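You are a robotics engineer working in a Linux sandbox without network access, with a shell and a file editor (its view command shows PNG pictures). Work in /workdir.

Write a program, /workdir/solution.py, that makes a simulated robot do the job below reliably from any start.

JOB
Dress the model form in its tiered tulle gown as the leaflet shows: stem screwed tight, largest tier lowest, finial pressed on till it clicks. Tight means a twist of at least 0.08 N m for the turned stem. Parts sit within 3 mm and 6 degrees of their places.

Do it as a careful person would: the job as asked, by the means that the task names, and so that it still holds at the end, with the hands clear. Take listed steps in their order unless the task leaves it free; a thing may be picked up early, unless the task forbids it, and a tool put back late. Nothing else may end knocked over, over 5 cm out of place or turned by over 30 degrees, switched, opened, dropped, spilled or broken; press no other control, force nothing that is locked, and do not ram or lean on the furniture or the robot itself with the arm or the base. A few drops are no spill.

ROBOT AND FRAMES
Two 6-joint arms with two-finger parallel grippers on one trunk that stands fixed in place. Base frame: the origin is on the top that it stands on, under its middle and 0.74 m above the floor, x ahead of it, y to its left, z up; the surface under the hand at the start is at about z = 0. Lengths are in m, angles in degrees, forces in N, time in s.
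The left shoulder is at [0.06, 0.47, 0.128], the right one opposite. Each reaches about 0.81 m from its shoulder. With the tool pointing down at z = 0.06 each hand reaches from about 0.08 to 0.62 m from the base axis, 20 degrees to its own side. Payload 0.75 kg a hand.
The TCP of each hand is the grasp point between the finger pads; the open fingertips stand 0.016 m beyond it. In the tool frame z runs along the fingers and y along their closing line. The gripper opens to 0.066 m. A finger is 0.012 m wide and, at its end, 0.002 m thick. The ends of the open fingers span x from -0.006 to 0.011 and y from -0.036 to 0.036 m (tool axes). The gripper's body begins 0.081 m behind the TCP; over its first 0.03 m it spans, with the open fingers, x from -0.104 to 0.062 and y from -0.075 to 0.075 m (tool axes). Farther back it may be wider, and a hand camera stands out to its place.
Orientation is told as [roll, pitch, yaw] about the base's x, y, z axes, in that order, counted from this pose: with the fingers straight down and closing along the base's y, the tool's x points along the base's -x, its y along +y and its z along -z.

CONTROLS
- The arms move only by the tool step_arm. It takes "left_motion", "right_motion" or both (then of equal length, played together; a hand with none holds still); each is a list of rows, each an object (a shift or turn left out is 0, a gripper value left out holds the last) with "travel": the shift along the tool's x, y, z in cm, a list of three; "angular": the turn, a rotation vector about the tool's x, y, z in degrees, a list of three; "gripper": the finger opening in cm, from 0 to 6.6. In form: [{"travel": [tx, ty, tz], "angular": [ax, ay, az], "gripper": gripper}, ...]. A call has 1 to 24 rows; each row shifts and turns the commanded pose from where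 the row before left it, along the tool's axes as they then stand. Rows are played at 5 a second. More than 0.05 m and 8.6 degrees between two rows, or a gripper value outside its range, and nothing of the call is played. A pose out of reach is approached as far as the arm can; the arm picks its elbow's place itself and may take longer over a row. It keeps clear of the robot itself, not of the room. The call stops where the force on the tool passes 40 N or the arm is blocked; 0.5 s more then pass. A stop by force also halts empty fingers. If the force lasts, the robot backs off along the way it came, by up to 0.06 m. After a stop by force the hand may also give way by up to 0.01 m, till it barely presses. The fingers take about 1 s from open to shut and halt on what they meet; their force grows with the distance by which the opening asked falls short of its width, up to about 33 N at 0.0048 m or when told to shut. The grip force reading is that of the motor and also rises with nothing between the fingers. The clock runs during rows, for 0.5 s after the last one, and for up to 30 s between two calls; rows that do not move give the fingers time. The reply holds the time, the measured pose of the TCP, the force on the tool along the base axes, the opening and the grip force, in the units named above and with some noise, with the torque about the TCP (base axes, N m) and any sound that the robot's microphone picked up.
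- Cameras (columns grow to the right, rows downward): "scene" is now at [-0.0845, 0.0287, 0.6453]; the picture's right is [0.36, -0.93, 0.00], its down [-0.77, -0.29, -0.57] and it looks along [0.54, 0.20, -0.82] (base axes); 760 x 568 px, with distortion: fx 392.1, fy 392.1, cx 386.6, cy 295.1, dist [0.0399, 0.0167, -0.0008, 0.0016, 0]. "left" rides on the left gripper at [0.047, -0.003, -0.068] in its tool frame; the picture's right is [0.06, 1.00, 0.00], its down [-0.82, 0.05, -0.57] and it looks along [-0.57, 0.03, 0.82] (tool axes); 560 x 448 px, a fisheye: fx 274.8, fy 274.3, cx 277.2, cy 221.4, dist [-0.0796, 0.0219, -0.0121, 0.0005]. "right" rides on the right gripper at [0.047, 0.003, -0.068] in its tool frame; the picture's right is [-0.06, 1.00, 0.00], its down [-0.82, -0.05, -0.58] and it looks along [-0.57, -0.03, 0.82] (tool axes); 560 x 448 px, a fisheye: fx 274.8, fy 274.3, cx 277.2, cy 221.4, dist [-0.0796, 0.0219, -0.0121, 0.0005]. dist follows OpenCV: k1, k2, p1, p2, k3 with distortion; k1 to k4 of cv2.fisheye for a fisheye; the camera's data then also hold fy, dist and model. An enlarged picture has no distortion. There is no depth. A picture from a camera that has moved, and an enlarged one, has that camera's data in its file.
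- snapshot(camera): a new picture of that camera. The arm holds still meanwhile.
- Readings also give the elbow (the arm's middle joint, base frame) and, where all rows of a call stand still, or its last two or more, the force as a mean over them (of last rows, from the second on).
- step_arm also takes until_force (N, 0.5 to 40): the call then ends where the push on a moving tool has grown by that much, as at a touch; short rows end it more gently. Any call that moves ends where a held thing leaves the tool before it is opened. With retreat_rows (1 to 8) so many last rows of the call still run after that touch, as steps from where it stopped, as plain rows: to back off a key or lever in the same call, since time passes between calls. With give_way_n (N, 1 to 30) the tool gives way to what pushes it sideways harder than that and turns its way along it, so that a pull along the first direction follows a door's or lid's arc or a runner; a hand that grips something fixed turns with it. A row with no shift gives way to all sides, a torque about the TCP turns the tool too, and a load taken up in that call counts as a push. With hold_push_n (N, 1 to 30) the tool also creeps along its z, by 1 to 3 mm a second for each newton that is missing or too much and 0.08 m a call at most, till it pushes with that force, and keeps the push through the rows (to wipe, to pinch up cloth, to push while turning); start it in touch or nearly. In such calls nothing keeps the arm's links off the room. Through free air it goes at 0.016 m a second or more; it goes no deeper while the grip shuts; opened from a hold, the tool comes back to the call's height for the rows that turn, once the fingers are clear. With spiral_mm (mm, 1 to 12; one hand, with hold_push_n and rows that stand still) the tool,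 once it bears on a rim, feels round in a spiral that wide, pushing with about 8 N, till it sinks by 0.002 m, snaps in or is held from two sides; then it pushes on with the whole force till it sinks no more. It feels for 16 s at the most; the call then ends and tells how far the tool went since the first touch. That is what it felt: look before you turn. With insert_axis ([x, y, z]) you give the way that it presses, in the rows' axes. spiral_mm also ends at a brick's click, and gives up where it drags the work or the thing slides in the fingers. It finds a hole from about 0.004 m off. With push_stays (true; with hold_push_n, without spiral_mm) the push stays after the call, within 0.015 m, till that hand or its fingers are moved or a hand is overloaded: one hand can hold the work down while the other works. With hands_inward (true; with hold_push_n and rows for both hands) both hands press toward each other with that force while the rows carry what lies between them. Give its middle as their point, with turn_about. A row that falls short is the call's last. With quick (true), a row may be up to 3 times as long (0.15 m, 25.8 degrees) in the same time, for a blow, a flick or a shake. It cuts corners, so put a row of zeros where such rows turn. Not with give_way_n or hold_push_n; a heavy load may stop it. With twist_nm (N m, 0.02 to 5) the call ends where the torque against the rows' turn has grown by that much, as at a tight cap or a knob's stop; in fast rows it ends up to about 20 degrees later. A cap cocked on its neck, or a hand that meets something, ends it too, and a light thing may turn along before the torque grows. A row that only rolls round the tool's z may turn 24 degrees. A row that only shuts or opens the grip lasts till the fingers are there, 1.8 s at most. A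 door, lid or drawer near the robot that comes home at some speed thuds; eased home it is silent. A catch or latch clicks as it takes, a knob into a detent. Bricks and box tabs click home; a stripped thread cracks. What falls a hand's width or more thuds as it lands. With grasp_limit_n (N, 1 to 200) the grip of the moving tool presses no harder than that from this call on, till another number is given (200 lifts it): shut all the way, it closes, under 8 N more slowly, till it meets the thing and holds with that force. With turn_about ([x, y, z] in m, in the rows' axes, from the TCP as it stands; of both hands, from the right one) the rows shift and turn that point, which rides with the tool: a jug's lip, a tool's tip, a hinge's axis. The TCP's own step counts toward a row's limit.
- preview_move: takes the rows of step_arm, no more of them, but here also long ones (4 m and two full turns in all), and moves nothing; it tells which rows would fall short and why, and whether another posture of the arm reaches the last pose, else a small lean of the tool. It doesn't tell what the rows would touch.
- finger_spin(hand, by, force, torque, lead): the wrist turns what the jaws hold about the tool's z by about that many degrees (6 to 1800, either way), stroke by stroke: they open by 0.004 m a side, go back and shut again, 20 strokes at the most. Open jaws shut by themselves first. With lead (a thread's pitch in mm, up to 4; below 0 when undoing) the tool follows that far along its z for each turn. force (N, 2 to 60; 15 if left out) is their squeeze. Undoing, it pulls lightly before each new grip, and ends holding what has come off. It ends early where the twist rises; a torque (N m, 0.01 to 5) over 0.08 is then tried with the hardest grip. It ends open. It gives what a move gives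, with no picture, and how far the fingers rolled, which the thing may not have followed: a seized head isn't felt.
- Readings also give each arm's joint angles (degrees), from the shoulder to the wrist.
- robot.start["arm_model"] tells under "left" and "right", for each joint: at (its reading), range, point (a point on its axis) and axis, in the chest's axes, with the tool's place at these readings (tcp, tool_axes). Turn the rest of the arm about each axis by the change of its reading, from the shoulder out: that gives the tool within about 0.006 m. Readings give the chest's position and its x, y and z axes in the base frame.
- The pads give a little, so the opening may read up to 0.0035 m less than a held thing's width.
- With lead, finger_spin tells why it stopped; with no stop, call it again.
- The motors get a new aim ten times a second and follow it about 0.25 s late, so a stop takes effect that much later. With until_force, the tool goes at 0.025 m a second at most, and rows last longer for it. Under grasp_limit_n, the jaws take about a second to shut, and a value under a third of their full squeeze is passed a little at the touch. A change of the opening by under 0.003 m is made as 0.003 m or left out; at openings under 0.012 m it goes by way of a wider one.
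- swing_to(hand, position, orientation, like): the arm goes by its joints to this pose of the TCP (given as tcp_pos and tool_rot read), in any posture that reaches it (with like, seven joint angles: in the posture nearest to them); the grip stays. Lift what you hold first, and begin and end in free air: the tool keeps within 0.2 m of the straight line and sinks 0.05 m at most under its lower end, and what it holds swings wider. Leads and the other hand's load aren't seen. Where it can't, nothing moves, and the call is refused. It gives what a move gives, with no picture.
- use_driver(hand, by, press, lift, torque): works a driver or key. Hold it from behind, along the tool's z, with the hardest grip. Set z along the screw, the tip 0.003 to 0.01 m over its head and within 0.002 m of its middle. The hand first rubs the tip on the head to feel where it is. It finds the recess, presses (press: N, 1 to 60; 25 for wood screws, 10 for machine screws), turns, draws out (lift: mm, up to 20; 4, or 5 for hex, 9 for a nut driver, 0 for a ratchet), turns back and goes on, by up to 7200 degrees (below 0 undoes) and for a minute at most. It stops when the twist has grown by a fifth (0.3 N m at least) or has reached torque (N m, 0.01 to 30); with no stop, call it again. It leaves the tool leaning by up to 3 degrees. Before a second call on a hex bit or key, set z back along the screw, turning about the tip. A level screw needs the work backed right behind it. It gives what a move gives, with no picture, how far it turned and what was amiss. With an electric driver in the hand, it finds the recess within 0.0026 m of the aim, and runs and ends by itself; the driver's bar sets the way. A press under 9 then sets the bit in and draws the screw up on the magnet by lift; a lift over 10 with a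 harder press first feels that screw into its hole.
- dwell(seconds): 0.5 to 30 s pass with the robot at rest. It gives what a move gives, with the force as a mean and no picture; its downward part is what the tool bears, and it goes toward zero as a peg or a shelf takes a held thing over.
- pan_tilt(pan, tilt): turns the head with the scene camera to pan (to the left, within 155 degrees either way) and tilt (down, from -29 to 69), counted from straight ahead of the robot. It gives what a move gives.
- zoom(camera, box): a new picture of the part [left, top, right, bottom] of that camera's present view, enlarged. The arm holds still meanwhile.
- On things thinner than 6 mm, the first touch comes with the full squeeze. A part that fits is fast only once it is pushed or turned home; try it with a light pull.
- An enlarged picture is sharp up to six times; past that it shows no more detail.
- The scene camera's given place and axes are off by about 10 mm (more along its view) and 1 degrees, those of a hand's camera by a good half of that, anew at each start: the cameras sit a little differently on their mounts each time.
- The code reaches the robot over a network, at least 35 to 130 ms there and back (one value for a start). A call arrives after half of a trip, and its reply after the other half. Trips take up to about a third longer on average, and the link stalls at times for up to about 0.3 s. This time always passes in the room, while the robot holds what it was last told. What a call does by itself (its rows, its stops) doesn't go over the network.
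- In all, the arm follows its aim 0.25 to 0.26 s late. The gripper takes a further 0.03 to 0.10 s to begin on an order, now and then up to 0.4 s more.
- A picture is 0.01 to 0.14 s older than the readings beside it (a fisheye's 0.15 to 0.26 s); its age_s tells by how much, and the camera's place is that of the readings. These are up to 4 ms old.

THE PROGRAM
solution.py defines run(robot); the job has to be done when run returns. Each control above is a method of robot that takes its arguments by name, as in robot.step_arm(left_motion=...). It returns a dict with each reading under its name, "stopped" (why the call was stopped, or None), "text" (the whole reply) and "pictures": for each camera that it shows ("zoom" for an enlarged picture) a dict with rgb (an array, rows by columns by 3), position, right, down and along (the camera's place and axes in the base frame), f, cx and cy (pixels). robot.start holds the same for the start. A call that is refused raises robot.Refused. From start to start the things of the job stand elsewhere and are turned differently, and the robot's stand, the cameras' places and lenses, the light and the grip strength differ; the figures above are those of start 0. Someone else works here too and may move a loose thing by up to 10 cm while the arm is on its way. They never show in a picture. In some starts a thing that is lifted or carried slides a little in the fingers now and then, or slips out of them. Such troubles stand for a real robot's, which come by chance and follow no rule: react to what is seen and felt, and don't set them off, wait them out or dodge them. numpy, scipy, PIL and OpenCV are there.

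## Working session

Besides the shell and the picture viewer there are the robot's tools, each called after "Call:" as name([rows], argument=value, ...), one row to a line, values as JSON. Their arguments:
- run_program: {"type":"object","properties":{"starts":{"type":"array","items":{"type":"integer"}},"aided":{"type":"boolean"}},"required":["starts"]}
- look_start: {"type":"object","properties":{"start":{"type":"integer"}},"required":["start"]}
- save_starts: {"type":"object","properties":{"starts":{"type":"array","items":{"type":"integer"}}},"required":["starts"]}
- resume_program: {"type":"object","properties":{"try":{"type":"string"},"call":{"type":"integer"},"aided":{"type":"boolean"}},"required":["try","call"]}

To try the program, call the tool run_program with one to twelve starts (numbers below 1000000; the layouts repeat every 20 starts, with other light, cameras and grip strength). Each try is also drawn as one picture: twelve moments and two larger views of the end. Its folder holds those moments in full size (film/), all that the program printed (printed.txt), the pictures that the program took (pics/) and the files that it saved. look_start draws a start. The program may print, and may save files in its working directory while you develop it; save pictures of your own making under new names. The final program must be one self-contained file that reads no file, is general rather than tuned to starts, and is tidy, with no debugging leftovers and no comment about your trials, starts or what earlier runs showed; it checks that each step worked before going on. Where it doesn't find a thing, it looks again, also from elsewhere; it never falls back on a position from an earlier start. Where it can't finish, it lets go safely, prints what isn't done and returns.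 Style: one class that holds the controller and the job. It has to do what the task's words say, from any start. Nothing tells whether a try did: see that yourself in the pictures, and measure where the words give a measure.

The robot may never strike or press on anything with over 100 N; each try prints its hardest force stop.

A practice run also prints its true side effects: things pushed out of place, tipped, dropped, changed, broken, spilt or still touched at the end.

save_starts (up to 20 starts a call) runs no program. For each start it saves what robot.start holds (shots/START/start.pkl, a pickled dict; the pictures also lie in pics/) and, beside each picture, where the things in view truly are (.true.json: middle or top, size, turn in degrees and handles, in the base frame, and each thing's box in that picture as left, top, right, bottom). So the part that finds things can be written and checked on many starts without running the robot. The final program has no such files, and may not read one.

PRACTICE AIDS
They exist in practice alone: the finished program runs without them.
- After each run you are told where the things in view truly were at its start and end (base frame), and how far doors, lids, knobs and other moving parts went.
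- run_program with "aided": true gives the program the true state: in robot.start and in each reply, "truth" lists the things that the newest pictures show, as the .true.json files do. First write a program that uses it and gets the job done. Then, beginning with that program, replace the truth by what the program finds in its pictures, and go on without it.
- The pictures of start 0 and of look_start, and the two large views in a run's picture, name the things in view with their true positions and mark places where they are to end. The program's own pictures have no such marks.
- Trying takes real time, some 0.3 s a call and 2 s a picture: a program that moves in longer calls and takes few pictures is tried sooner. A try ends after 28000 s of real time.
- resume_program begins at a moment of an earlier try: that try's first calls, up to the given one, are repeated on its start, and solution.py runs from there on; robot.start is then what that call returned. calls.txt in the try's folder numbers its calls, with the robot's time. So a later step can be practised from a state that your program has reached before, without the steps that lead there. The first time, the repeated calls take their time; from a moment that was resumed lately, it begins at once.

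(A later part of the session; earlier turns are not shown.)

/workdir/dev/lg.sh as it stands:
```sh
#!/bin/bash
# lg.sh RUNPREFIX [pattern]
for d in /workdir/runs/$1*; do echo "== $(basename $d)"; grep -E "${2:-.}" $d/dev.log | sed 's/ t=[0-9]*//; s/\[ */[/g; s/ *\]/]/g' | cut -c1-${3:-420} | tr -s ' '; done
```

Call:
run_program(starts=[132,133,134,135,136,137,138,139,129,131,141,142])

```text
start 132: the program ran to its end; ended at 1086 s after 1048 calls; force stops 0; side effects: none; picture: runs/045_start132/film.png
truly, at the start (base frame, m): model form foot middle [0.314, 0.013, 0.017], turned 34.0 degrees; hoop cage middle [0.149, -0.014, 0.038], turned 173.0 degrees; largest tulle tier middle [0.41, 0.488, 0.056], turned 64.0 degrees; large tulle tier middle [0.435, 0.239, 0.046], turned 89.0 degrees; medium tulle tier middle [0.392, -0.151, 0.04], turned 80.0 degrees; small tulle tier middle [0.459, 0.083, 0.033], turned 91.0 degrees; satin sash middle [0.156, 0.364, 0.014], turned -145.0 degrees; model bodice middle [0.247, 0.559, 0.014], turned 130.0 degrees; neck ruff middle [0.142, 0.215, 0.006], turned -145.0 degrees; pearl choker middle [0.161, 0.113, 0.004], turned -55.0 degrees; turned stem middle [0.227, 0.216, 0.014], turned 144.0 degrees; neck finial middle [0.321, 0.157, 0.01], turned -98.0 degrees; feed block middle [0.445, -0.5, 0.027], turned -90.0 degrees; rubber buffer middle [0.295, -0.418, 0.007], turned -90.0 degrees; thumb nut middle [0.445, -0.595, 0.008], turned 90.0 degrees; fluter yoke middle [0.39, -0.325, 0.014], turned -90.0 degrees
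truly, at the end (base frame, m): model form foot middle [0.314, 0.013, 0.017], turned 34.0 degrees; hoop cage middle [0.314, 0.012, 0.058], turned -158.0 degrees; largest tulle tier middle [0.314, 0.013, 0.062], turned -7.0 degrees; large tulle tier middle [0.314, 0.013, 0.094], turned 58.0 degrees; medium tulle tier middle [0.314, 0.013, 0.123], turned 97.0 degrees; small tulle tier middle [0.314, 0.013, 0.152], turned 109.0 degrees; satin sash middle [0.314, 0.013, 0.186], turned -38.0 degrees; model bodice middle [0.315, 0.012, 0.228], turned 26.0 degrees; neck ruff middle [0.314, 0.013, 0.246], turned 82.0 degrees; pearl choker middle [0.314, 0.013, 0.255], turned -18.0 degrees; turned stem middle [0.314, 0.013, 0.046], turned 156.0 degrees; neck finial middle [0.315, 0.013, 0.273], turned 64.0 degrees; rubber buffer middle [0.295, -0.418, 0.007], turned -90.0 degrees; feed block middle [0.445, -0.5, 0.027], turned -90.0 degrees; half bearing middle [0.22, -0.418, 0.008], turned -90.0 degrees; rubber buffer middle [0.295, -0.362, 0.007], turned -90.0 degrees
Setback: the bodice is not in the fingers
Setback: the bodice is not in the fingers
Setback: the bodice did not stay where it was put
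Setback: the bodice did not stay where it was put
The form is dressed.

start 133: the program ran to its end; ended at 704 s after 651 calls; force stops 0; side effects: none; picture: runs/045_start133/film.png
truly, at the start (base frame, m): model form foot middle [0.304, 0.102, 0.017], turned -88.0 degrees; hoop cage middle [0.274, -0.087, 0.038], turned 13.0 degrees; largest tulle tier middle [0.405, 0.482, 0.056], turned 25.0 degrees; large tulle tier middle [0.408, 0.273, 0.046], turned 97.0 degrees; medium tulle tier middle [0.475, -0.148, 0.04], turned -145.0 degrees; small tulle tier middle [0.457, 0.044, 0.033], turned 95.0 degrees; satin sash middle [0.123, 0.279, 0.014], turned 22.0 degrees; model bodice middle [0.192, 0.371, 0.04], turned 173.0 degrees; neck ruff middle [0.197, 0.518, 0.006], turned 173.0 degrees; pearl choker middle [0.252, 0.207, 0.004], turned 36.0 degrees; turned stem middle [0.114, 0.192, 0.014], turned 127.0 degrees; neck finial middle [0.264, 0.353, 0.01], turned 8.0 degrees; feed block middle [0.445, -0.5, 0.027], turned -90.0 degrees; rubber buffer middle [0.295, -0.418, 0.007], turned -90.0 degrees; thumb nut middle [0.445, -0.595, 0.008], turned 90.0 degrees; fluter yoke middle [0.39, -0.325, 0.014], turned -90.0 degrees
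truly, at the end (base frame, m): model form foot middle [0.304, 0.102, 0.017], turned -88.0 degrees; hoop cage middle [0.304, 0.102, 0.058], turned 23.0 degrees; largest tulle tier middle [0.304, 0.102, 0.062], turned -36.0 degrees; large tulle tier middle [0.304, 0.102, 0.094], turned 64.0 degrees; medium tulle tier middle [0.304, 0.102, 0.123], turned -116.0 degrees; small tulle tier middle [0.304, 0.102, 0.152], turned 45.0 degrees; satin sash middle [0.303, 0.102, 0.186], turned 11.0 degrees; model bodice middle [0.304, 0.103, 0.228], turned 153.0 degrees; neck ruff middle [0.303, 0.101, 0.246], turned -157.0 degrees; pearl choker middle [0.303, 0.101, 0.255], turned -50.0 degrees; turned stem middle [0.304, 0.102, 0.046], turned -55.0 degrees; neck finial middle [0.303, 0.101, 0.273], turned 112.0 degrees; rubber buffer middle [0.295, -0.418, 0.007], turned -90.0 degrees; feed block middle [0.445, -0.5, 0.027], turned -90.0 degrees; half bearing middle [0.22, -0.418, 0.008], turned -90.0 degrees; rubber buffer middle [0.295, -0.362, 0.007], turned -90.0 degrees
The form is dressed.

start 134: the program ran to its end; ended at 902 s after 946 calls; force stops 0; side effects: none; picture: runs/045_start134/film.png
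truly, at the start (base frame, m): model form foot middle [0.338, 0.088, 0.017], turned -85.0 degrees; hoop cage middle [0.186, -0.087, 0.038], turned 155.0 degrees; largest tulle tier middle [0.416, 0.479, 0.056], turned 87.0 degrees; large tulle tier middle [0.417, 0.267, 0.046], turned 164.0 degrees; medium tulle tier middle [0.412, -0.088, 0.04], turned 30.0 degrees; small tulle tier middle [0.465, 0.08, 0.033], turned 90.0 degrees; satin sash middle [0.15, 0.241, 0.014], turned 4.0 degrees; model bodice middle [0.072, 0.225, 0.04], turned 20.0 degrees; neck ruff middle [0.021, 0.321, 0.006], turned -108.0 degrees; pearl choker middle [0.137, 0.045, 0.004], turned 9.0 degrees; turned stem middle [0.226, 0.201, 0.014], turned 107.0 degrees; neck finial middle [0.28, 0.302, 0.01], turned -176.0 degrees; double bearing middle [0.295, -0.25, 0.015], turned -90.0 degrees; half bearing middle [0.22, -0.25, 0.008], turned -90.0 degrees; double bearing middle [0.295, -0.306, 0.015], turned -90.0 degrees; half bearing middle [0.22, -0.306, 0.008], turned -90.0 degrees
truly, at the end (base frame, m): model form foot middle [0.338, 0.087, 0.017], turned -86.0 degrees; hoop cage middle [0.338, 0.088, 0.058], turned 175.0 degrees; largest tulle tier middle [0.339, 0.087, 0.062], turned 27.0 degrees; large tulle tier middle [0.338, 0.088, 0.094], turned 144.0 degrees; medium tulle tier middle [0.339, 0.088, 0.123], turned 30.0 degrees; small tulle tier middle [0.339, 0.088, 0.152], turned 50.0 degrees; satin sash middle [0.339, 0.087, 0.186], turned -25.0 degrees; model bodice middle [0.339, 0.087, 0.228], turned 60.0 degrees; neck ruff middle [0.339, 0.087, 0.246], turned 13.0 degrees; pearl choker middle [0.338, 0.087, 0.255], turned 39.0 degrees; turned stem middle [0.338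, 0.087, 0.046], turned -91.0 degrees; neck finial middle [0.338, 0.087, 0.273], turned 135.0 degrees; rubber buffer middle [0.295, -0.418, 0.007], turned -90.0 degrees; feed block middle [0.445, -0.5, 0.027], turned -90.0 degrees; half bearing middle [0.22, -0.418, 0.008], turned -90.0 degrees; rubber buffer middle [0.295, -0.362, 0.007], turned -90.0 degrees
Setback: the turned stem does not sit in its place
The form is dressed.

start 135: the program ran to its end; ended at 792 s after 696 calls; force stops 0; side effects: none; picture: runs/045_start135/film.png
truly, at the start (base frame, m): model form foot middle [0.3, 0.08, 0.017], turned -99.0 degrees; hoop cage middle [0.207, -0.093, 0.038], turned -43.0 degrees; largest tulle tier middle [0.407, 0.452, 0.056], turned 94.0 degrees; large tulle tier middle [0.442, 0.234, 0.046], turned 90.0 degrees; medium tulle tier middle [0.433, -0.08, 0.04], turned 94.0 degrees; small tulle tier middle [0.442, 0.079, 0.033], turned -80.0 degrees; satin sash middle [0.299, 0.267, 0.014], turned -165.0 degrees; model bodice middle [0.203, 0.337, 0.04], turned 162.0 degrees; neck ruff middle [0.244, 0.428, 0.006], turned -54.0 degrees; pearl choker middle [0.317, 0.182, 0.004], turned -37.0 degrees; turned stem middle [0.191, 0.179, 0.014], turned -94.0 degrees; neck finial middle [0.243, 0.213, 0.01], turned 74.0 degrees; feed block middle [0.445, -0.5, 0.027], turned -90.0 degrees; rubber buffer middle [0.295, -0.418, 0.007], turned -90.0 degrees; thumb nut middle [0.445, -0.595, 0.008], turned 90.0 degrees; fluter yoke middle [0.39, -0.325, 0.014], turned -90.0 degrees
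truly, at the end (base frame, m): model form foot middle [0.3, 0.079, 0.017], turned -99.0 degrees; hoop cage middle [0.3, 0.079, 0.058], turned -22.0 degrees; largest tulle tier middle [0.301, 0.08, 0.062], turned 34.0 degrees; large tulle tier middle [0.301, 0.08, 0.094], turned 59.0 degrees; medium tulle tier middle [0.301, 0.08, 0.123], turned 113.0 degrees; small tulle tier middle [0.301, 0.079, 0.152], turned -131.0 degrees; satin sash middle [0.301, 0.079, 0.186], turned 134.0 degrees; model bodice middle [0.302, 0.08, 0.228], turned 140.0 degrees; neck ruff middle [0.301, 0.079, 0.246], turned -146.0 degrees; pearl choker middle [0.301, 0.079, 0.255], turned 91.0 degrees; turned stem middle [0.3, 0.079, 0.046], turned -161.0 degrees; neck finial middle [0.301, 0.079, 0.273], turned 110.0 degrees; rubber buffer middle [0.295, -0.418, 0.007], turned -90.0 degrees; feed block middle [0.445, -0.5, 0.027], turned -90.0 degrees; half bearing middle [0.22, -0.418, 0.008], turned -90.0 degrees; rubber buffer middle [0.295, -0.362, 0.007], turned -90.0 degrees
Setback: the neck ruff is not in the fingers
The form is dressed.

start 136: the program ran to its end; ended at 915 s after 992 calls; force stops 0; side effects: none; picture: runs/045_start136/film.png
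truly, at the start (base frame, m): model form foot middle [0.322, 0.076, 0.017], turned -10.0 degrees; hoop cage middle [0.155, -0.143, 0.038], turned 87.0 degrees; largest tulle tier middle [0.43, 0.44, 0.056], turned 90.0 degrees; large tulle tier middle [0.436, 0.239, 0.046], turned 91.0 degrees; medium tulle tier middle [0.451, -0.133, 0.04], turned 93.0 degrees; small tulle tier middle [0.46, 0.078, 0.033], turned 86.0 degrees; satin sash middle [0.269, 0.368, 0.014], turned -161.0 degrees; model bodice middle [0.249, 0.217, 0.04], turned -3.0 degrees; neck ruff middle [0.248, 0.467, 0.006], turned -86.0 degrees; pearl choker middle [0.224, 0.023, 0.004], turned 61.0 degrees; turned stem middle [0.158, 0.365, 0.014], turned -60.0 degrees; neck finial middle [0.312, 0.42, 0.01], turned -174.0 degrees; double bearing middle [0.295, -0.25, 0.015], turned -90.0 degrees; half bearing middle [0.22, -0.25, 0.008], turned -90.0 degrees; chalk cartridge middle [0.395, 0.635, 0.022], turned 90.0 degrees; double bearing middle [0.295, -0.306, 0.015], turned -90.0 degrees
truly, at the end (base frame, m): model form foot middle [0.322, 0.076, 0.017], turned -10.0 degrees; hoop cage middle [0.322, 0.075, 0.058], turned 74.0 degrees; largest tulle tier middle [0.322, 0.075, 0.062], turned 40.0 degrees; large tulle tier middle [0.322, 0.075, 0.094], turned 61.0 degrees; medium tulle tier middle [0.322, 0.075, 0.123], turned 113.0 degrees; small tulle tier middle [0.322, 0.075, 0.152], turned 107.0 degrees; satin sash middle [0.322, 0.075, 0.186], turned 119.0 degrees; model bodice middle [0.323, 0.073, 0.228], turned -4.0 degrees; neck ruff middle [0.323, 0.074, 0.246], turned -136.0 degrees; pearl choker middle [0.323, 0.075, 0.255], turned 0.0 degrees; turned stem middle [0.322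, 0.076, 0.046], turned -107.0 degrees; neck finial middle [0.323, 0.074, 0.273], turned 135.0 degrees; rubber buffer middle [0.295, -0.418, 0.007], turned -90.0 degrees; feed block middle [0.445, -0.5, 0.027], turned -90.0 degrees; half bearing middle [0.22, -0.418, 0.008], turned -90.0 degrees; rubber buffer middle [0.295, -0.362, 0.007], turned -90.0 degrees
The form is dressed.

start 137: the program ran to its end; ended at 953 s after 1145 calls; force stops 0; side effects: none; picture: runs/045_start137/film.png
truly, at the start (base frame, m): model form foot middle [0.284, 0.057, 0.017], turned -88.0 degrees; hoop cage middle [0.219, -0.125, 0.038], turned -52.0 degrees; largest tulle tier middle [0.363, 0.459, 0.056], turned -121.0 degrees; large tulle tier middle [0.431, 0.25, 0.046], turned 90.0 degrees; medium tulle tier middle [0.401, -0.136, 0.04], turned -111.0 degrees; small tulle tier middle [0.423, 0.056, 0.033], turned -11.0 degrees; satin sash middle [0.126, 0.007, 0.014], turned -14.0 degrees; model bodice middle [0.077, 0.186, 0.04], turned -71.0 degrees; neck ruff middle [0.309, 0.25, 0.006], turned -175.0 degrees; pearl choker middle [0.292, 0.143, 0.004], turned 171.0 degrees; turned stem middle [0.214, 0.256, 0.014], turned 154.0 degrees; neck finial middle [0.201, 0.491, 0.01], turned -109.0 degrees; double bearing middle [0.295, -0.25, 0.015], turned -90.0 degrees; half bearing middle [0.22, -0.25, 0.008], turned -90.0 degrees; double bearing middle [0.295, -0.306, 0.015], turned -90.0 degrees; half bearing middle [0.22, -0.306, 0.008], turned -90.0 degrees
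truly, at the end (base frame, m): model form foot middle [0.284, 0.051, 0.017], turned -92.0 degrees; hoop cage middle [0.284, 0.051, 0.058], turned -42.0 degrees; largest tulle tier middle [0.285, 0.051, 0.062], turned 180.0 degrees; large tulle tier middle [0.284, 0.052, 0.094], turned 61.0 degrees; medium tulle tier middle [0.284, 0.052, 0.123], turned -110.0 degrees; small tulle tier middle [0.284, 0.052, 0.152], turned -61.0 degrees; satin sash middle [0.285, 0.052, 0.186], turned -71.0 degrees; model bodice middle [0.284, 0.051, 0.228], turned -50.0 degrees; neck ruff middle [0.285, 0.052, 0.246], turned 151.0 degrees; pearl choker middle [0.285, 0.051, 0.255], turned -168.0 degrees; turned stem middle [0.284, 0.051, 0.046], turned 170.0 degrees; neck finial middle [0.285, 0.051, 0.273], turned 110.0 degrees; rubber buffer middle [0.295, -0.418, 0.007], turned -90.0 degrees; feed block middle [0.445, -0.5, 0.027], turned -90.0 degrees; half bearing middle [0.22, -0.418, 0.008], turned -90.0 degrees; rubber buffer middle [0.295, -0.362, 0.007], turned -90.0 degrees
Setback: the turned stem does not sit in its place
Setback: the finial is not where it was
The form is dressed.

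start 138: the program ran to its end; ended at 835 s after 658 calls; force stops 0; side effects: none; picture: runs/045_start138/film.png
truly, at the start (base frame, m): model form foot middle [0.282, 0.074, 0.017], turned -93.0 degrees; hoop cage middle [0.207, -0.124, 0.038], turned -60.0 degrees; largest tulle tier middle [0.425, 0.442, 0.056], turned 86.0 degrees; large tulle tier middle [0.44, 0.255, 0.046], turned 90.0 degrees; medium tulle tier middle [0.381, -0.15, 0.04], turned -170.0 degrees; small tulle tier middle [0.442, 0.089, 0.033], turned 158.0 degrees; satin sash middle [0.221, 0.341, 0.014], turned 159.0 degrees; model bodice middle [0.162, 0.074, 0.04], turned -48.0 degrees; neck ruff middle [0.175, 0.189, 0.006], turned -117.0 degrees; pearl choker middle [0.317, 0.233, 0.004], turned -66.0 degrees; turned stem middle [0.281, 0.336, 0.014], turned -170.0 degrees; neck finial middle [0.081, 0.171, 0.01], turned 25.0 degrees; feed block middle [0.445, -0.5, 0.027], turned -90.0 degrees; rubber buffer middle [0.295, -0.418, 0.007], turned -90.0 degrees; thumb nut middle [0.445, -0.595, 0.008], turned 90.0 degrees; fluter yoke middle [0.39, -0.325, 0.014], turned -90.0 degrees
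truly, at the end (base frame, m): model form foot middle [0.283, 0.073, 0.017], turned -93.0 degrees; hoop cage middle [0.283, 0.073, 0.058], turned -40.0 degrees; largest tulle tier middle [0.283, 0.073, 0.062], turned 36.0 degrees; large tulle tier middle [0.282, 0.073, 0.094], turned 49.0 degrees; medium tulle tier middle [0.282, 0.073, 0.123], turned -142.0 degrees; small tulle tier middle [0.283, 0.073, 0.152], turned -173.0 degrees; satin sash middle [0.283, 0.073, 0.186], turned 138.0 degrees; model bodice middle [0.282, 0.071, 0.228], turned -38.0 degrees; neck ruff middle [0.283, 0.072, 0.246], turned -47.0 degrees; pearl choker middle [0.282, 0.073, 0.255], turned -105.0 degrees; turned stem middle [0.283, 0.073, 0.046], turned 105.0 degrees; neck finial middle [0.283, 0.072, 0.273], turned 123.0 degrees; rubber buffer middle [0.295, -0.418, 0.007], turned -90.0 degrees; half bearing middle [0.22, -0.418, 0.008], turned -90.0 degrees; feed block middle [0.445, -0.5, 0.027], turned -90.0 degrees; rubber buffer middle [0.295, -0.362, 0.007], turned -90.0 degrees
The form is dressed.

start 139: the program ran to its end; ended at 883 s after 987 calls; force stops 0; side effects: none; picture: runs/045_start139/film.png
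truly, at the start (base frame, m): model form foot middle [0.32, 0.072, 0.017], turned 95.0 degrees; hoop cage middle [0.226, -0.102, 0.038], turned -106.0 degrees; largest tulle tier middle [0.494, 0.462, 0.056], turned -72.0 degrees; large tulle tier middle [0.42, 0.247, 0.046], turned 89.0 degrees; medium tulle tier middle [0.422, -0.115, 0.04], turned -114.0 degrees; small tulle tier middle [0.448, 0.059, 0.033], turned 90.0 degrees; satin sash middle [0.285, 0.257, 0.014], turned -51.0 degrees; model bodice middle [0.181, 0.547, 0.04], turned -129.0 degrees; neck ruff middle [0.181, 0.302, 0.006], turned 100.0 degrees; pearl choker middle [0.197, 0.015, 0.004], turned -152.0 degrees; turned stem middle [0.296, 0.175, 0.014], turned 68.0 degrees; neck finial middle [0.139, 0.123, 0.01], turned 129.0 degrees; feed block middle [0.445, -0.5, 0.027], turned -90.0 degrees; rubber buffer middle [0.295, -0.418, 0.007], turned -90.0 degrees; thumb nut middle [0.445, -0.595, 0.008], turned 90.0 degrees; fluter yoke middle [0.39, -0.325, 0.014], turned -90.0 degrees
truly, at the end (base frame, m): model form foot middle [0.32, 0.071, 0.017], turned 95.0 degrees; hoop cage middle [0.32, 0.071, 0.058], turned -116.0 degrees; largest tulle tier middle [0.32, 0.071, 0.062], turned -122.0 degrees; large tulle tier middle [0.32, 0.071, 0.094], turned 69.0 degrees; medium tulle tier middle [0.32, 0.071, 0.123], turned -94.0 degrees; small tulle tier middle [0.32, 0.072, 0.152], turned 80.0 degrees; satin sash middle [0.32, 0.071, 0.186], turned -41.0 degrees; model bodice middle [0.321, 0.073, 0.228], turned 150.0 degrees; neck ruff middle [0.32, 0.071, 0.246], turned 89.0 degrees; pearl choker middle [0.32, 0.072, 0.255], turned 109.0 degrees; turned stem middle [0.32, 0.071,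 0.046], turned 120.0 degrees; neck finial middle [0.321, 0.072, 0.273], turned 137.0 degrees; rubber buffer middle [0.295, -0.418, 0.007], turned -90.0 degrees; feed block middle [0.445, -0.5, 0.027], turned -90.0 degrees; half bearing middle [0.22, -0.418, 0.008], turned -90.0 degrees; rubber buffer middle [0.295, -0.362, 0.007], turned -90.0 degrees
The form is dressed.

start 129: the program ran to its end; ended at 832 s after 748 calls; force stops 0; side effects: none; picture: runs/045_start129/film.png
truly, at the start (base frame, m): model form foot middle [0.327, 0.033, 0.017], turned -60.0 degrees; hoop cage middle [0.138, -0.095, 0.038], turned -51.0 degrees; largest tulle tier middle [0.42, 0.467, 0.056], turned -179.0 degrees; large tulle tier middle [0.406, 0.266, 0.046], turned 88.0 degrees; medium tulle tier middle [0.466, -0.168, 0.04], turned -174.0 degrees; small tulle tier middle [0.465, 0.08, 0.033], turned 90.0 degrees; satin sash middle [0.204, 0.209, 0.014], turned 142.0 degrees; model bodice middle [0.165, 0.049, 0.04], turned -38.0 degrees; neck ruff middle [0.26, 0.425, 0.006], turned 114.0 degrees; pearl choker middle [0.282, -0.161, 0.004], turned -129.0 degrees; turned stem middle [0.336, 0.138, 0.014], turned -94.0 degrees; neck finial middle [0.132, 0.214, 0.01], turned -148.0 degrees; double bearing middle [0.295, -0.25, 0.015], turned -90.0 degrees; half bearing middle [0.22, -0.25, 0.008], turned -90.0 degrees; double bearing middle [0.295, -0.306, 0.015], turned -90.0 degrees; gown leaflet middle [0.638, 0.175, 0.133], turned -90.0 degrees
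truly, at the end (base frame, m): model form foot middle [0.327, 0.032, 0.017], turned -60.0 degrees; hoop cage middle [0.327, 0.032, 0.058], turned 9.0 degrees; largest tulle tier middle [0.327, 0.033, 0.062], turned 132.0 degrees; large tulle tier middle [0.327, 0.033, 0.094], turned 68.0 degrees; medium tulle tier middle [0.328, 0.033, 0.123], turned -145.0 degrees; small tulle tier middle [0.327, 0.033, 0.152], turned 120.0 degrees; satin sash middle [0.327, 0.033, 0.186], turned 141.0 degrees; model bodice middle [0.327, 0.031, 0.228], turned -29.0 degrees; neck ruff middle [0.327, 0.032, 0.246], turned -157.0 degrees; pearl choker middle [0.328, 0.033, 0.255], turned -5.0 degrees; turned stem middle [0.327, 0.032, 0.046], turned -161.0 degrees; neck finial middle [0.327, 0.032, 0.273], turned 134.0 degrees; rubber buffer middle [0.295, -0.418, 0.007], turned -90.0 degrees; feed block middle [0.445, -0.5, 0.027], turned -90.0 degrees; half bearing middle [0.22, -0.418, 0.008], turned -90.0 degrees; rubber buffer middle [0.295, -0.362, 0.007], turned -90.0 degrees
Setback: the left arm stopped: stopped in row 7 (left hand): the held thing left the tool; the commanded pose is now the measured one
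Setback: the right arm stopped: stopped in row 5 (right hand): the held thing left the tool; the commanded pose is now the measured one
The form is dressed.

start 131: the program ran to its end; ended at 1350 s after 1365 calls; force stops 0; side effects: none; picture: runs/045_start131/film.png
truly, at the start (base frame, m): model form foot middle [0.325, 0.122, 0.017], turned -13.0 degrees; hoop cage middle [0.151, -0.024, 0.038], turned 10.0 degrees; largest tulle tier middle [0.419, 0.504, 0.056], turned 79.0 degrees; large tulle tier middle [0.434, 0.31, 0.046], turned 91.0 degrees; medium tulle tier middle [0.345, -0.077, 0.04], turned -86.0 degrees; small tulle tier middle [0.459, 0.12, 0.033], turned 88.0 degrees; satin sash middle [0.192, 0.148, 0.014], turned 37.0 degrees; model bodice middle [0.309, 0.333, 0.04], turned -107.0 degrees; neck ruff middle [0.167, 0.375, 0.006], turned -179.0 degrees; pearl choker middle [0.236, 0.342, 0.004], turned -79.0 degrees; turned stem middle [0.168, 0.227, 0.014], turned -6.0 degrees; neck finial middle [0.17, 0.074, 0.01], turned -167.0 degrees; feed block middle [0.445, -0.45, 0.027], turned -90.0 degrees; thumb nut middle [0.445, -0.545, 0.008], turned 90.0 degrees; thumb nut middle [0.445, -0.61, 0.008], turned 90.0 degrees; rubber buffer middle [0.295, -0.368, 0.007], turned -90.0 degrees
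truly, at the end (base frame, m): model form foot middle [0.326, 0.121, 0.017], turned -13.0 degrees; hoop cage middle [0.3, 0.136, 0.062], turned 22.0 degrees; largest tulle tier middle [0.328, 0.419, 0.083], turned 111.0 degrees; large tulle tier middle [0.373, 0.563, 0.046], turned 91.0 degrees; medium tulle tier middle [0.345, -0.077, 0.04], turned -86.0 degrees; small tulle tier middle [0.286, 0.425, 0.033], turned 103.0 degrees; satin sash middle [0.192, 0.148, 0.014], turned 37.0 degrees; model bodice middle [0.298, 0.317, 0.043], turned -105.0 degrees; neck ruff middle [0.167, 0.375, 0.006], turned -179.0 degrees; pearl choker middle [0.236, 0.342, 0.004], turned -79.0 degrees; turned stem middle [0.326, 0.121, 0.046], turned -127.0 degrees; neck finial middle [0.17, 0.074, 0.01], turned -167.0 degrees; feed block middle [0.445, -0.45, 0.027], turned -90.0 degrees; rubber buffer middle [0.295, -0.368, 0.007], turned -90.0 degrees; thumb nut middle [0.445, -0.545, 0.008], turned 90.0 degrees; half bearing middle [0.22, -0.368, 0.008], turned -90.0 degrees
Setback: the turned stem is not where it was
Setback: the largest tier does not go onto the hoop cage
Setback: the largest tier did not stay where it was put
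Setback: the largest tier does not go onto the hoop cage
Setback: the largest tier did not stay where it was put
Setback: the largest tier does not go onto the hoop cage
Setback: the largest tier did not stay where it was put
Setback: no hand can get at the largest tier
Setback: no hand can get at the largest tier
Setback: no hand can get at the largest tier
Setback: no hand can get at the largest tier
Setback: no hand can get at the largest tier
Setback: no hand can get at the largest tier
Setback: no hand can get at the largest tier
Setback: no hand can get at the largest tier
Setback: no hand can get at the largest tier
Setback: no hand can get at the largest tier
Setback: no hand can get at the largest tier
Setback: the small tier is nowhere to be seen
Setback: the small tier is nowhere to be seen
Not done: largest tier, large tier, medium tier, small tier, satin sash, bodice, neck ruff, pearl choker, finial

start 141: the program ran to its end; ended at 789 s after 725 calls; force stops 0; side effects: none; picture: runs/045_start141/film.png
truly, at the start (base frame, m): model form foot middle [0.241, 0.108, 0.017], turned 173.0 degrees; hoop cage middle [0.136, -0.07, 0.038], turned -27.0 degrees; largest tulle tier middle [0.435, 0.428, 0.056], turned 90.0 degrees; large tulle tier middle [0.429, 0.243, 0.046], turned 82.0 degrees; medium tulle tier middle [0.416, -0.099, 0.04], turned 28.0 degrees; small tulle tier middle [0.384, 0.067, 0.033], turned 76.0 degrees; satin sash middle [0.213, 0.243, 0.014], turned 139.0 degrees; model bodice middle [0.102, 0.139, 0.04], turned -157.0 degrees; neck ruff middle [0.273, 0.328, 0.006], turned -10.0 degrees; pearl choker middle [0.293, 0.219, 0.004], turned 167.0 degrees; turned stem middle [0.099, 0.232, 0.014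], turned 59.0 degrees; neck finial middle [0.275, 0.442, 0.01], turned 143.0 degrees; feed block middle [0.445, -0.5, 0.027], turned -90.0 degrees; rubber buffer middle [0.295, -0.418, 0.007], turned -90.0 degrees; thumb nut middle [0.445, -0.595, 0.008], turned 90.0 degrees; fluter yoke middle [0.39, -0.325, 0.014], turned -90.0 degrees
truly, at the end (base frame, m): model form foot middle [0.241, 0.107, 0.017], turned 172.0 degrees; hoop cage middle [0.241, 0.107, 0.058], turned -37.0 degrees; largest tulle tier middle [0.241, 0.107, 0.062], turned 40.0 degrees; large tulle tier middle [0.242, 0.107, 0.094], turned 42.0 degrees; medium tulle tier middle [0.241, 0.107, 0.123], turned 48.0 degrees; small tulle tier middle [0.241, 0.107, 0.152], turned 56.0 degrees; satin sash middle [0.241, 0.106, 0.186], turned 82.0 degrees; model bodice middle [0.24, 0.108, 0.228], turned -157.0 degrees; neck ruff middle [0.241, 0.107, 0.246], turned -59.0 degrees; pearl choker middle [0.241, 0.107, 0.255], turned -22.0 degrees; neck finial middle [0.241, 0.107, 0.273], turned 133.0 degrees; rubber buffer middle [0.295, -0.418, 0.007], turned -90.0 degrees; half bearing middle [0.22, -0.418, 0.008], turned -90.0 degrees; feed block middle [0.445, -0.5, 0.027], turned -90.0 degrees; rubber buffer middle [0.295, -0.362, 0.007], turned -90.0 degrees; half bearing middle [0.22, -0.362, 0.008], turned -90.0 degrees
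Setback: the satin sash is not where it was
The form is dressed.

start 142: the program ran to its end; ended at 852 s after 861 calls; force stops 0; side effects: none; picture: runs/045_start142/film.png
truly, at the start (base frame, m): model form foot middle [0.196, 0.177, 0.017], turned -154.0 degrees; hoop cage middle [0.318, -0.026, 0.038], turned -122.0 degrees; largest tulle tier middle [0.411, 0.437, 0.056], turned 90.0 degrees; large tulle tier middle [0.44, 0.255, 0.046], turned 90.0 degrees; medium tulle tier middle [0.514, -0.116, 0.04], turned -170.0 degrees; small tulle tier middle [0.465, 0.08, 0.033], turned 90.0 degrees; satin sash middle [0.312, 0.149, 0.014], turned 130.0 degrees; model bodice middle [0.255, 0.498, 0.04], turned 170.0 degrees; neck ruff middle [0.065, 0.335, 0.006], turned 69.0 degrees; pearl choker middle [0.093, 0.077, 0.004], turned -96.0 degrees; turned stem middle [0.258, 0.325, 0.014], turned 68.0 degrees; neck finial middle [0.264, 0.425, 0.01], turned -85.0 degrees; feed block middle [0.445, -0.5, 0.027], turned -90.0 degrees; rubber buffer middle [0.295, -0.418, 0.007], turned -90.0 degrees; thumb nut middle [0.445, -0.595, 0.008], turned 90.0 degrees; fluter yoke middle [0.39, -0.325, 0.014], turned -90.0 degrees
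truly, at the end (base frame, m): model form foot middle [0.196, 0.176, 0.017], turned -155.0 degrees; hoop cage middle [0.196, 0.176, 0.058], turned -131.0 degrees; largest tulle tier middle [0.196, 0.176, 0.062], turned 30.0 degrees; large tulle tier middle [0.196, 0.176, 0.094], turned 51.0 degrees; medium tulle tier middle [0.196, 0.176, 0.123], turned -160.0 degrees; small tulle tier middle [0.196, 0.176, 0.152], turned 70.0 degrees; satin sash middle [0.197, 0.176, 0.186], turned 79.0 degrees; model bodice middle [0.198, 0.176, 0.228], turned 90.0 degrees; neck ruff middle [0.196, 0.176, 0.246], turned 79.0 degrees; pearl choker middle [0.197, 0.175, 0.255], turned 161.0 degrees; turned stem middle [0.196, 0.176, 0.046], turned -64.0 degrees; neck finial middle [0.196, 0.176, 0.273], turned 108.0 degrees; rubber buffer middle [0.295, -0.418, 0.007], turned -90.0 degrees; half bearing middle [0.22, -0.418, 0.008], turned -90.0 degrees; feed block middle [0.445, -0.5, 0.027], turned -90.0 degrees; rubber buffer middle [0.295, -0.362, 0.007], turned -90.0 degrees
The form is dressed.
```

```bash
cd /workdir/dev; ./lg.sh 045_start131 'MOVE|PRINT|DONE|picked|fit .* (stem|cage|largest)|NOTE|LOWER|SCREW' 260 | sed -n '/DONE stem/,$p' | head -70
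```

```text
[499] DONE stem [326.2 117.9 46.3] None
[503] fit scene stem r8 pw 0.61 at [320.7 116.5 51.6] mv [-5.5 -1.5 5.4] tilt 0.5 dt 0.5
[513] MOVE small left from [459. 115. 51.] to [290. 435. 51.] lean 20.0 20.0 
[520] picked load [-1. 0.4 13.2] F [-0.06 -0.22 -2.55] w 30.6 ff 19.0
[527] MOVE cage left from [148. -26. 60.] FORM [326. 118. 80.] lean -0.0 -0.0 
[529] fit left stem r12 pw 0.62 at [325.5 118.2 47.3] mv [-0.4 0.3 1.4] tilt 0.2 dt 0.2
[531] fit left cage r15 pw 0.49 at [149.7 -26.2 57.2] mv [1.1 -0.3 -2.7] tilt 0.3 dt 0.3
[543] fit left cage r8 pw 0.56 at [150.2 -26.5 84.4] mv [1.2 -0.3 -0.3] tilt 0.3 dt 0.3
[543] picked load [-0.7 0.7 17.5] F [-0.03 0.11 -2.3] w 30.5 ff 18.5
[545] fit left cage r8 pw 0.56 at [326.6 116.8 166.5] mv [-0. -0.5 -0.3] tilt 0.4 dt 0.2
[555] LOWER cage left -1.0 0.2,-0.4,56.9:1.3 1.4,0.0,33.9:1.4 0.8,0.8,22.6:1.4 -0.4,1.5,16.2:1.3 -0.7,0.7,15.0:-0.1 -0.1,-1.7,13.0:0.6 -0.1,-1.3,10.4:1.3 0.7,-0.2,6.7:0.7 0.5,-0.1,1.4:2.1 0.4,-0.3,-1.0:7.4
[558] fit left cage r10 pw 0.49 at [326.3 117.9 78.9] mv [0.5 -0. -1.1] tilt 0.2 dt 0.2
[558] DONE cage [326.2 118.1 79.6] None
[561] fit scene cage r8 pw 0.56 at [326. 118.1 79.8] mv [-0.1 0. 0.2] tilt 0.1 dt 0.1
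[562] MOVE largest left from [424. 501. 98.] FORM [326. 118. 104.] lean 10.0 10.0 
[564] fit left cage r12 pw 0.49 at [326.4 118. 78.8] mv [0.2 -0.1 -0.8] tilt 0.1 dt 0.1
[566] fit left largest r15 pw 0.55 at [423.4 500.4 98.] mv [-0.1 -0.4 0.] tilt 0.2 dt 0.2
[576] fit left largest r8 pw 0.65 at [423.5 502.2 124.3] mv [0.9 0.9 0.3] tilt 0.2 dt 0.1
[576] picked load [-0.4 0.6 15.6] F [-0.14 -0.18 -2.67] w 30.6 ff 18.2
[578] fit left largest r8 pw 0.61 at [329.9 120.1 223.7] mv [-0.9 0.1 -0.1] tilt 0.7 dt 0.1
[589] LOWER largest left 4.7 1.0,-3.3,91.8:1.0 -2.1,0.1,61.1:1.0 0.9,1.7,37.7:1.1 1.5,0.6,26.0:1.5 -1.0,-0.0,18.9:1.7 -0.6,-0.8,14.8:2.6 -1.4,-0.5,11.3:1.5 -0.6,0.1,8.5:1.5 0.5,0.2,5.9:1.8 0.4,-0.4,4.7:8.1 1.6,-1.6,4.7:18.6
[591] fit left largest r8 pw 0.61 at [322.7 122.2 127.8] mv [0.3 0.4 -4.5] tilt 2.4 dt 0.9
[593] LOWER largest left 21.4 0.5,-3.0,22.6:2.2 1.0,-1.6,21.4:8.9
[595] fit left largest r8 pw 0.62 at [325.3 120.3 140.7] mv [-0.1 -0.3 0.1] tilt 2.5 dt 1.4
[598] LOWER largest left 21.7 1.3,-1.1,26.0:0.3 1.4,-1.4,22.1:1.4 1.7,-1.8,21.7:8.8
[600] fit left largest r8 pw 0.61 at [323.7 120.6 138.4] mv [0.1 -0.3 0.3] tilt 1.6 dt 0.4
[603] LOWER largest left 20.3 -0.0,-2.1,26.8:0.1 0.7,-1.1,21.0:7.1 1.3,-0.6,20.3:9.7
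[605] fit left largest r8 pw 0.68 at [325.5 121.2 138.9] mv [-0.1 0.3 0.] tilt 6.6 dt 5.6
[610] LOWER largest left 15.5 -0.6,0.4,24.1:0.1 1.7,-0.9,21.6:4.3 1.9,-1.3,19.2:7.2 0.7,0.1,16.3:7.3 0.5,0.0,15.5:10.6
[612] fit left largest r8 pw 0.70 at [321.7 118.1 137.3] mv [0.5 -0.3 0.4] tilt 10.5 dt 9.1
[617] LOWER largest left 14.0 -1.5,-1.7,24.4:-0.1 0.2,-1.2,21.0:5.5 0.3,-0.7,19.1:5.9 -0.1,1.1,14.4:5.7 0.7,0.5,14.0:8.6
[619] fit left largest r8 pw 0.72 at [326.1 116.4 138.] mv [0.3 0.1 0.2] tilt 11.9 dt 11.0
[625] LOWER largest left 13.7 1.3,-1.5,24.1:-1.0 -0.6,-1.9,20.0:4.2 -1.2,0.0,17.4:5.1 -0.6,0.6,16.5:3.2 1.0,0.5,14.5:3.7 2.1,-0.3,13.7:11.7
[627] fit left largest r8 pw 0.74 at [323.2 123.7 138.1] mv [0.6 -0.8 -0.2] tilt 10.1 dt 8.2
[633] LOWER largest left 14.4 1.3,-1.7,27.0:0.8 -0.0,-1.4,21.0:3.7 0.4,-0.9,17.7:4.0 0.0,0.5,15.0:5.0 0.2,0.5,14.6:6.7 -0.1,0.4,14.4:8.5
[635] fit left largest r8 pw 0.73 at [320.4 116.8 135.1] mv [0.6 -0.5 -0.2] tilt 10.4 dt 8.9
[641] LOWER largest left 13.3 2.4,-0.6,26.3:2.3 0.5,-0.9,19.6:3.4 0.4,-0.8,15.7:4.5 0.1,-0.2,13.7:4.6 0.1,-0.2,13.6:6.2 0.7,-0.5,13.3:9.4
[643] fit left largest r8 pw 0.73 at [326.4 121.9 131.3] mv [0.9 -0.8 -0.4] tilt 10.3 dt 8.5
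[649] LOWER largest left 13.7 0.3,-1.6,22.1:3.2 0.9,-0.4,17.8:4.3 0.1,-0.1,15.9:4.6 -0.2,0.4,14.1:5.4 -0.3,0.4,14.0:6.5 0.1,-0.0,13.7:9.2
[650] PRINT Setback: the largest tier does not go onto the hoop cage
[651] MOVE largest left from [424. 501. 98.] to [425. 495. 98.] lean 10.0 10.0 
[653] fit left largest r8 pw 0.67 at [429.1 490.3 152.6] mv [0.4 0.1 -0.8] tilt 60.2 dt 7.0
[659] fit left largest r15 pw 0.16 at [429.5 484.9 135.1] mv [5.2 -9.9 9.9] tilt 54.2 dt 2.3
[659] PRINT Setback: the largest tier did not stay where it was put
[664] fit left largest r20 pw 0.28 at [319.9 131.4 104.] mv [-6.4 13.2 0.] tilt 3.5 dt 3.5
[666] fit left largest r20 pw 0.24 at [325. 136. 88.] mv [-1.2 17.8 -16.] tilt 1.1 dt 1.1
[667] fit scene cage r8 pw 0.34 at [322.1 120.9 74.8] mv [-4.1 2.7 -4.8] tilt 1.8 dt 1.8
[681] fit left largest r4 pw 0.69 at [296.1 454.8 97.7] mv [-0.7 0.6 0.7] tilt 0.1 dt 0.2
[682] MOVE largest left from [296. 455. 98.] FORM [318. 120. 104.] lean 10.0 10.0 
[684] fit left cage r12 pw 0.28 at [323.4 120.1 82.5] mv [5.3 -0. 2.5] tilt 2.8 dt 2.8
[686] fit left largest r15 pw 0.58 at [296.5 454. 98.2] mv [0.6 -0.9 0.2] tilt 0.2 dt 0.2
[697] fit left largest r8 pw 0.63 at [294.3 455.3 123.] mv [-0.5 0.4 0.2] tilt 0.7 dt 0.1
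[697] picked load [1.1 0.8 15.6] F [0.4 -0.56 -2.65] w 31.0 ff 19.9
[699] fit left largest r8 pw 0.58 at [320.7 118.9 220.7] mv [-0.4 -0.2 -0.1] tilt 0.3 dt 0.1
[708] LOWER largest left 14.2 -0.1,-0.4,87.2:0.7 -1.8,1.0,57.9:1.4 -0.9,-1.5,35.0:0.9 0.0,-0.1,23.7:1.2 0.4,-0.1,19.3:5.7 0.7,-0.3,17.2:5.6 0.8,0.1,15.0:6.3 0.5,0.1,14.5:8.0 0.6,0.2,14.2:11.3
[710] fit left largest r8 pw 0.69 at [315.5 121.3 137.7] mv [0.5 -0.1 0.1] tilt 9.3 dt 7.5
[715] LOWER largest left 14.7 0.2,-2.1,24.2:0.1 0.3,-1.3,21.3:4.1 0.8,-0.7,16.9:5.9 0.3,0.2,15.0:6.3 0.7,0.3,14.7:10.0
[717] fit left largest r8 pw 0.71 at [316.9 121.2 136.9] mv [0.6 -0.7 0.1] tilt 9.1 dt 7.8
[726] LOWER largest left 14.6 0.1,-2.0,24.7:0.5 0.1,-0.4,20.5:4.2 -0.5,-1.0,18.7:4.5 0.2,-0.2,15.3:4.5 1.3,0.0,14.8:7.8 1.6,0.4,14.6:7.2 1.6,0.4,14.7:5.4 1.1,0.5,14.6:6.0 0.6,0.0,14.6:9.0
[728] fit left largest r8 pw 0.71 at [312.6 122.2 134.9] mv [0.6 -0.6 -0.2] tilt 7.9 dt 6.3
[734] LOWER largest left 13.7 0.3,-3.4,24.4:0.7 -0.5,-1.2,20.8:2.0 0.2,-0.7,19.6:4.7 0.7,-0.7,17.1:5.0 0.5,0.8,14.3:4.5 1.2,-0.0,13.7:9.1
[736] fit left largest r8 pw 0.72 at [315.3 125. 137.9] mv [0.5 -0.5 -0.2] tilt 7.8 dt 6.4
[743] LOWER largest left 14.0 2.2,-2.7,24.9:0.6 0.1,-1.4,20.4:2.2 -0.4,-0.4,19.4:3.6 -1.0,-1.3,15.9:4.5 -0.8,-0.4,14.9:4.0 0.5,-0.5,14.3:7.0 1.2,-0.5,14.0:8.6
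[745] fit left largest r8 pw 0.71 at [317.1 123.1 134.4] mv [0.6 -0.5 0.4] tilt 8.1 dt 6.6
[751] LOWER largest left 13.4 1.1,-1.0,25.5:0.2 -0.4,0.3,20.8:2.7 0.4,-0.5,16.6:4.2 0.0,-0.3,14.0:5.2 0.8,-0.4,13.8:6.7 1.5,-0.8,13.4:8.6
[753] fit left largest r8 pw 0.67 at [317.5 121.8 134.7] mv [0.8 -0.5 -0.6] tilt 8.8 dt 7.4
[760] LOWER largest left 13.4 2.2,-1.2,25.1:0.6 0.2,0.4,19.2:1.3 0.4,-0.5,17.1:3.6 0.3,-0.4,15.3:3.3 -0.8,-1.0,13.8:4.0 0.2,0.5,13.6:3.9 0.5,0.0,13.4:6.4
[762] fit left largest r8 pw 0.68 at [315.2 124.9 136.3] mv [0.6 -0.4 -0.2] tilt 8.1 dt 6.9
[769] LOWER largest left 13.9 1.1,-0.8,25.4:1.6 -0.5,-1.6,19.5:3.7 -0.1,-0.4,17.3:3.9 1.0,0.5,14.4:4.8 1.8,-1.4,13.3:6.6 0.5,1.0,14.2:1.8 0.0,0.1,13.9:9.1
[771] fit left largest r8 pw 0.69 at [314.1 117.8 136.8] mv [0.7 -1. 0.5] tilt 8.0 dt 7.0
```

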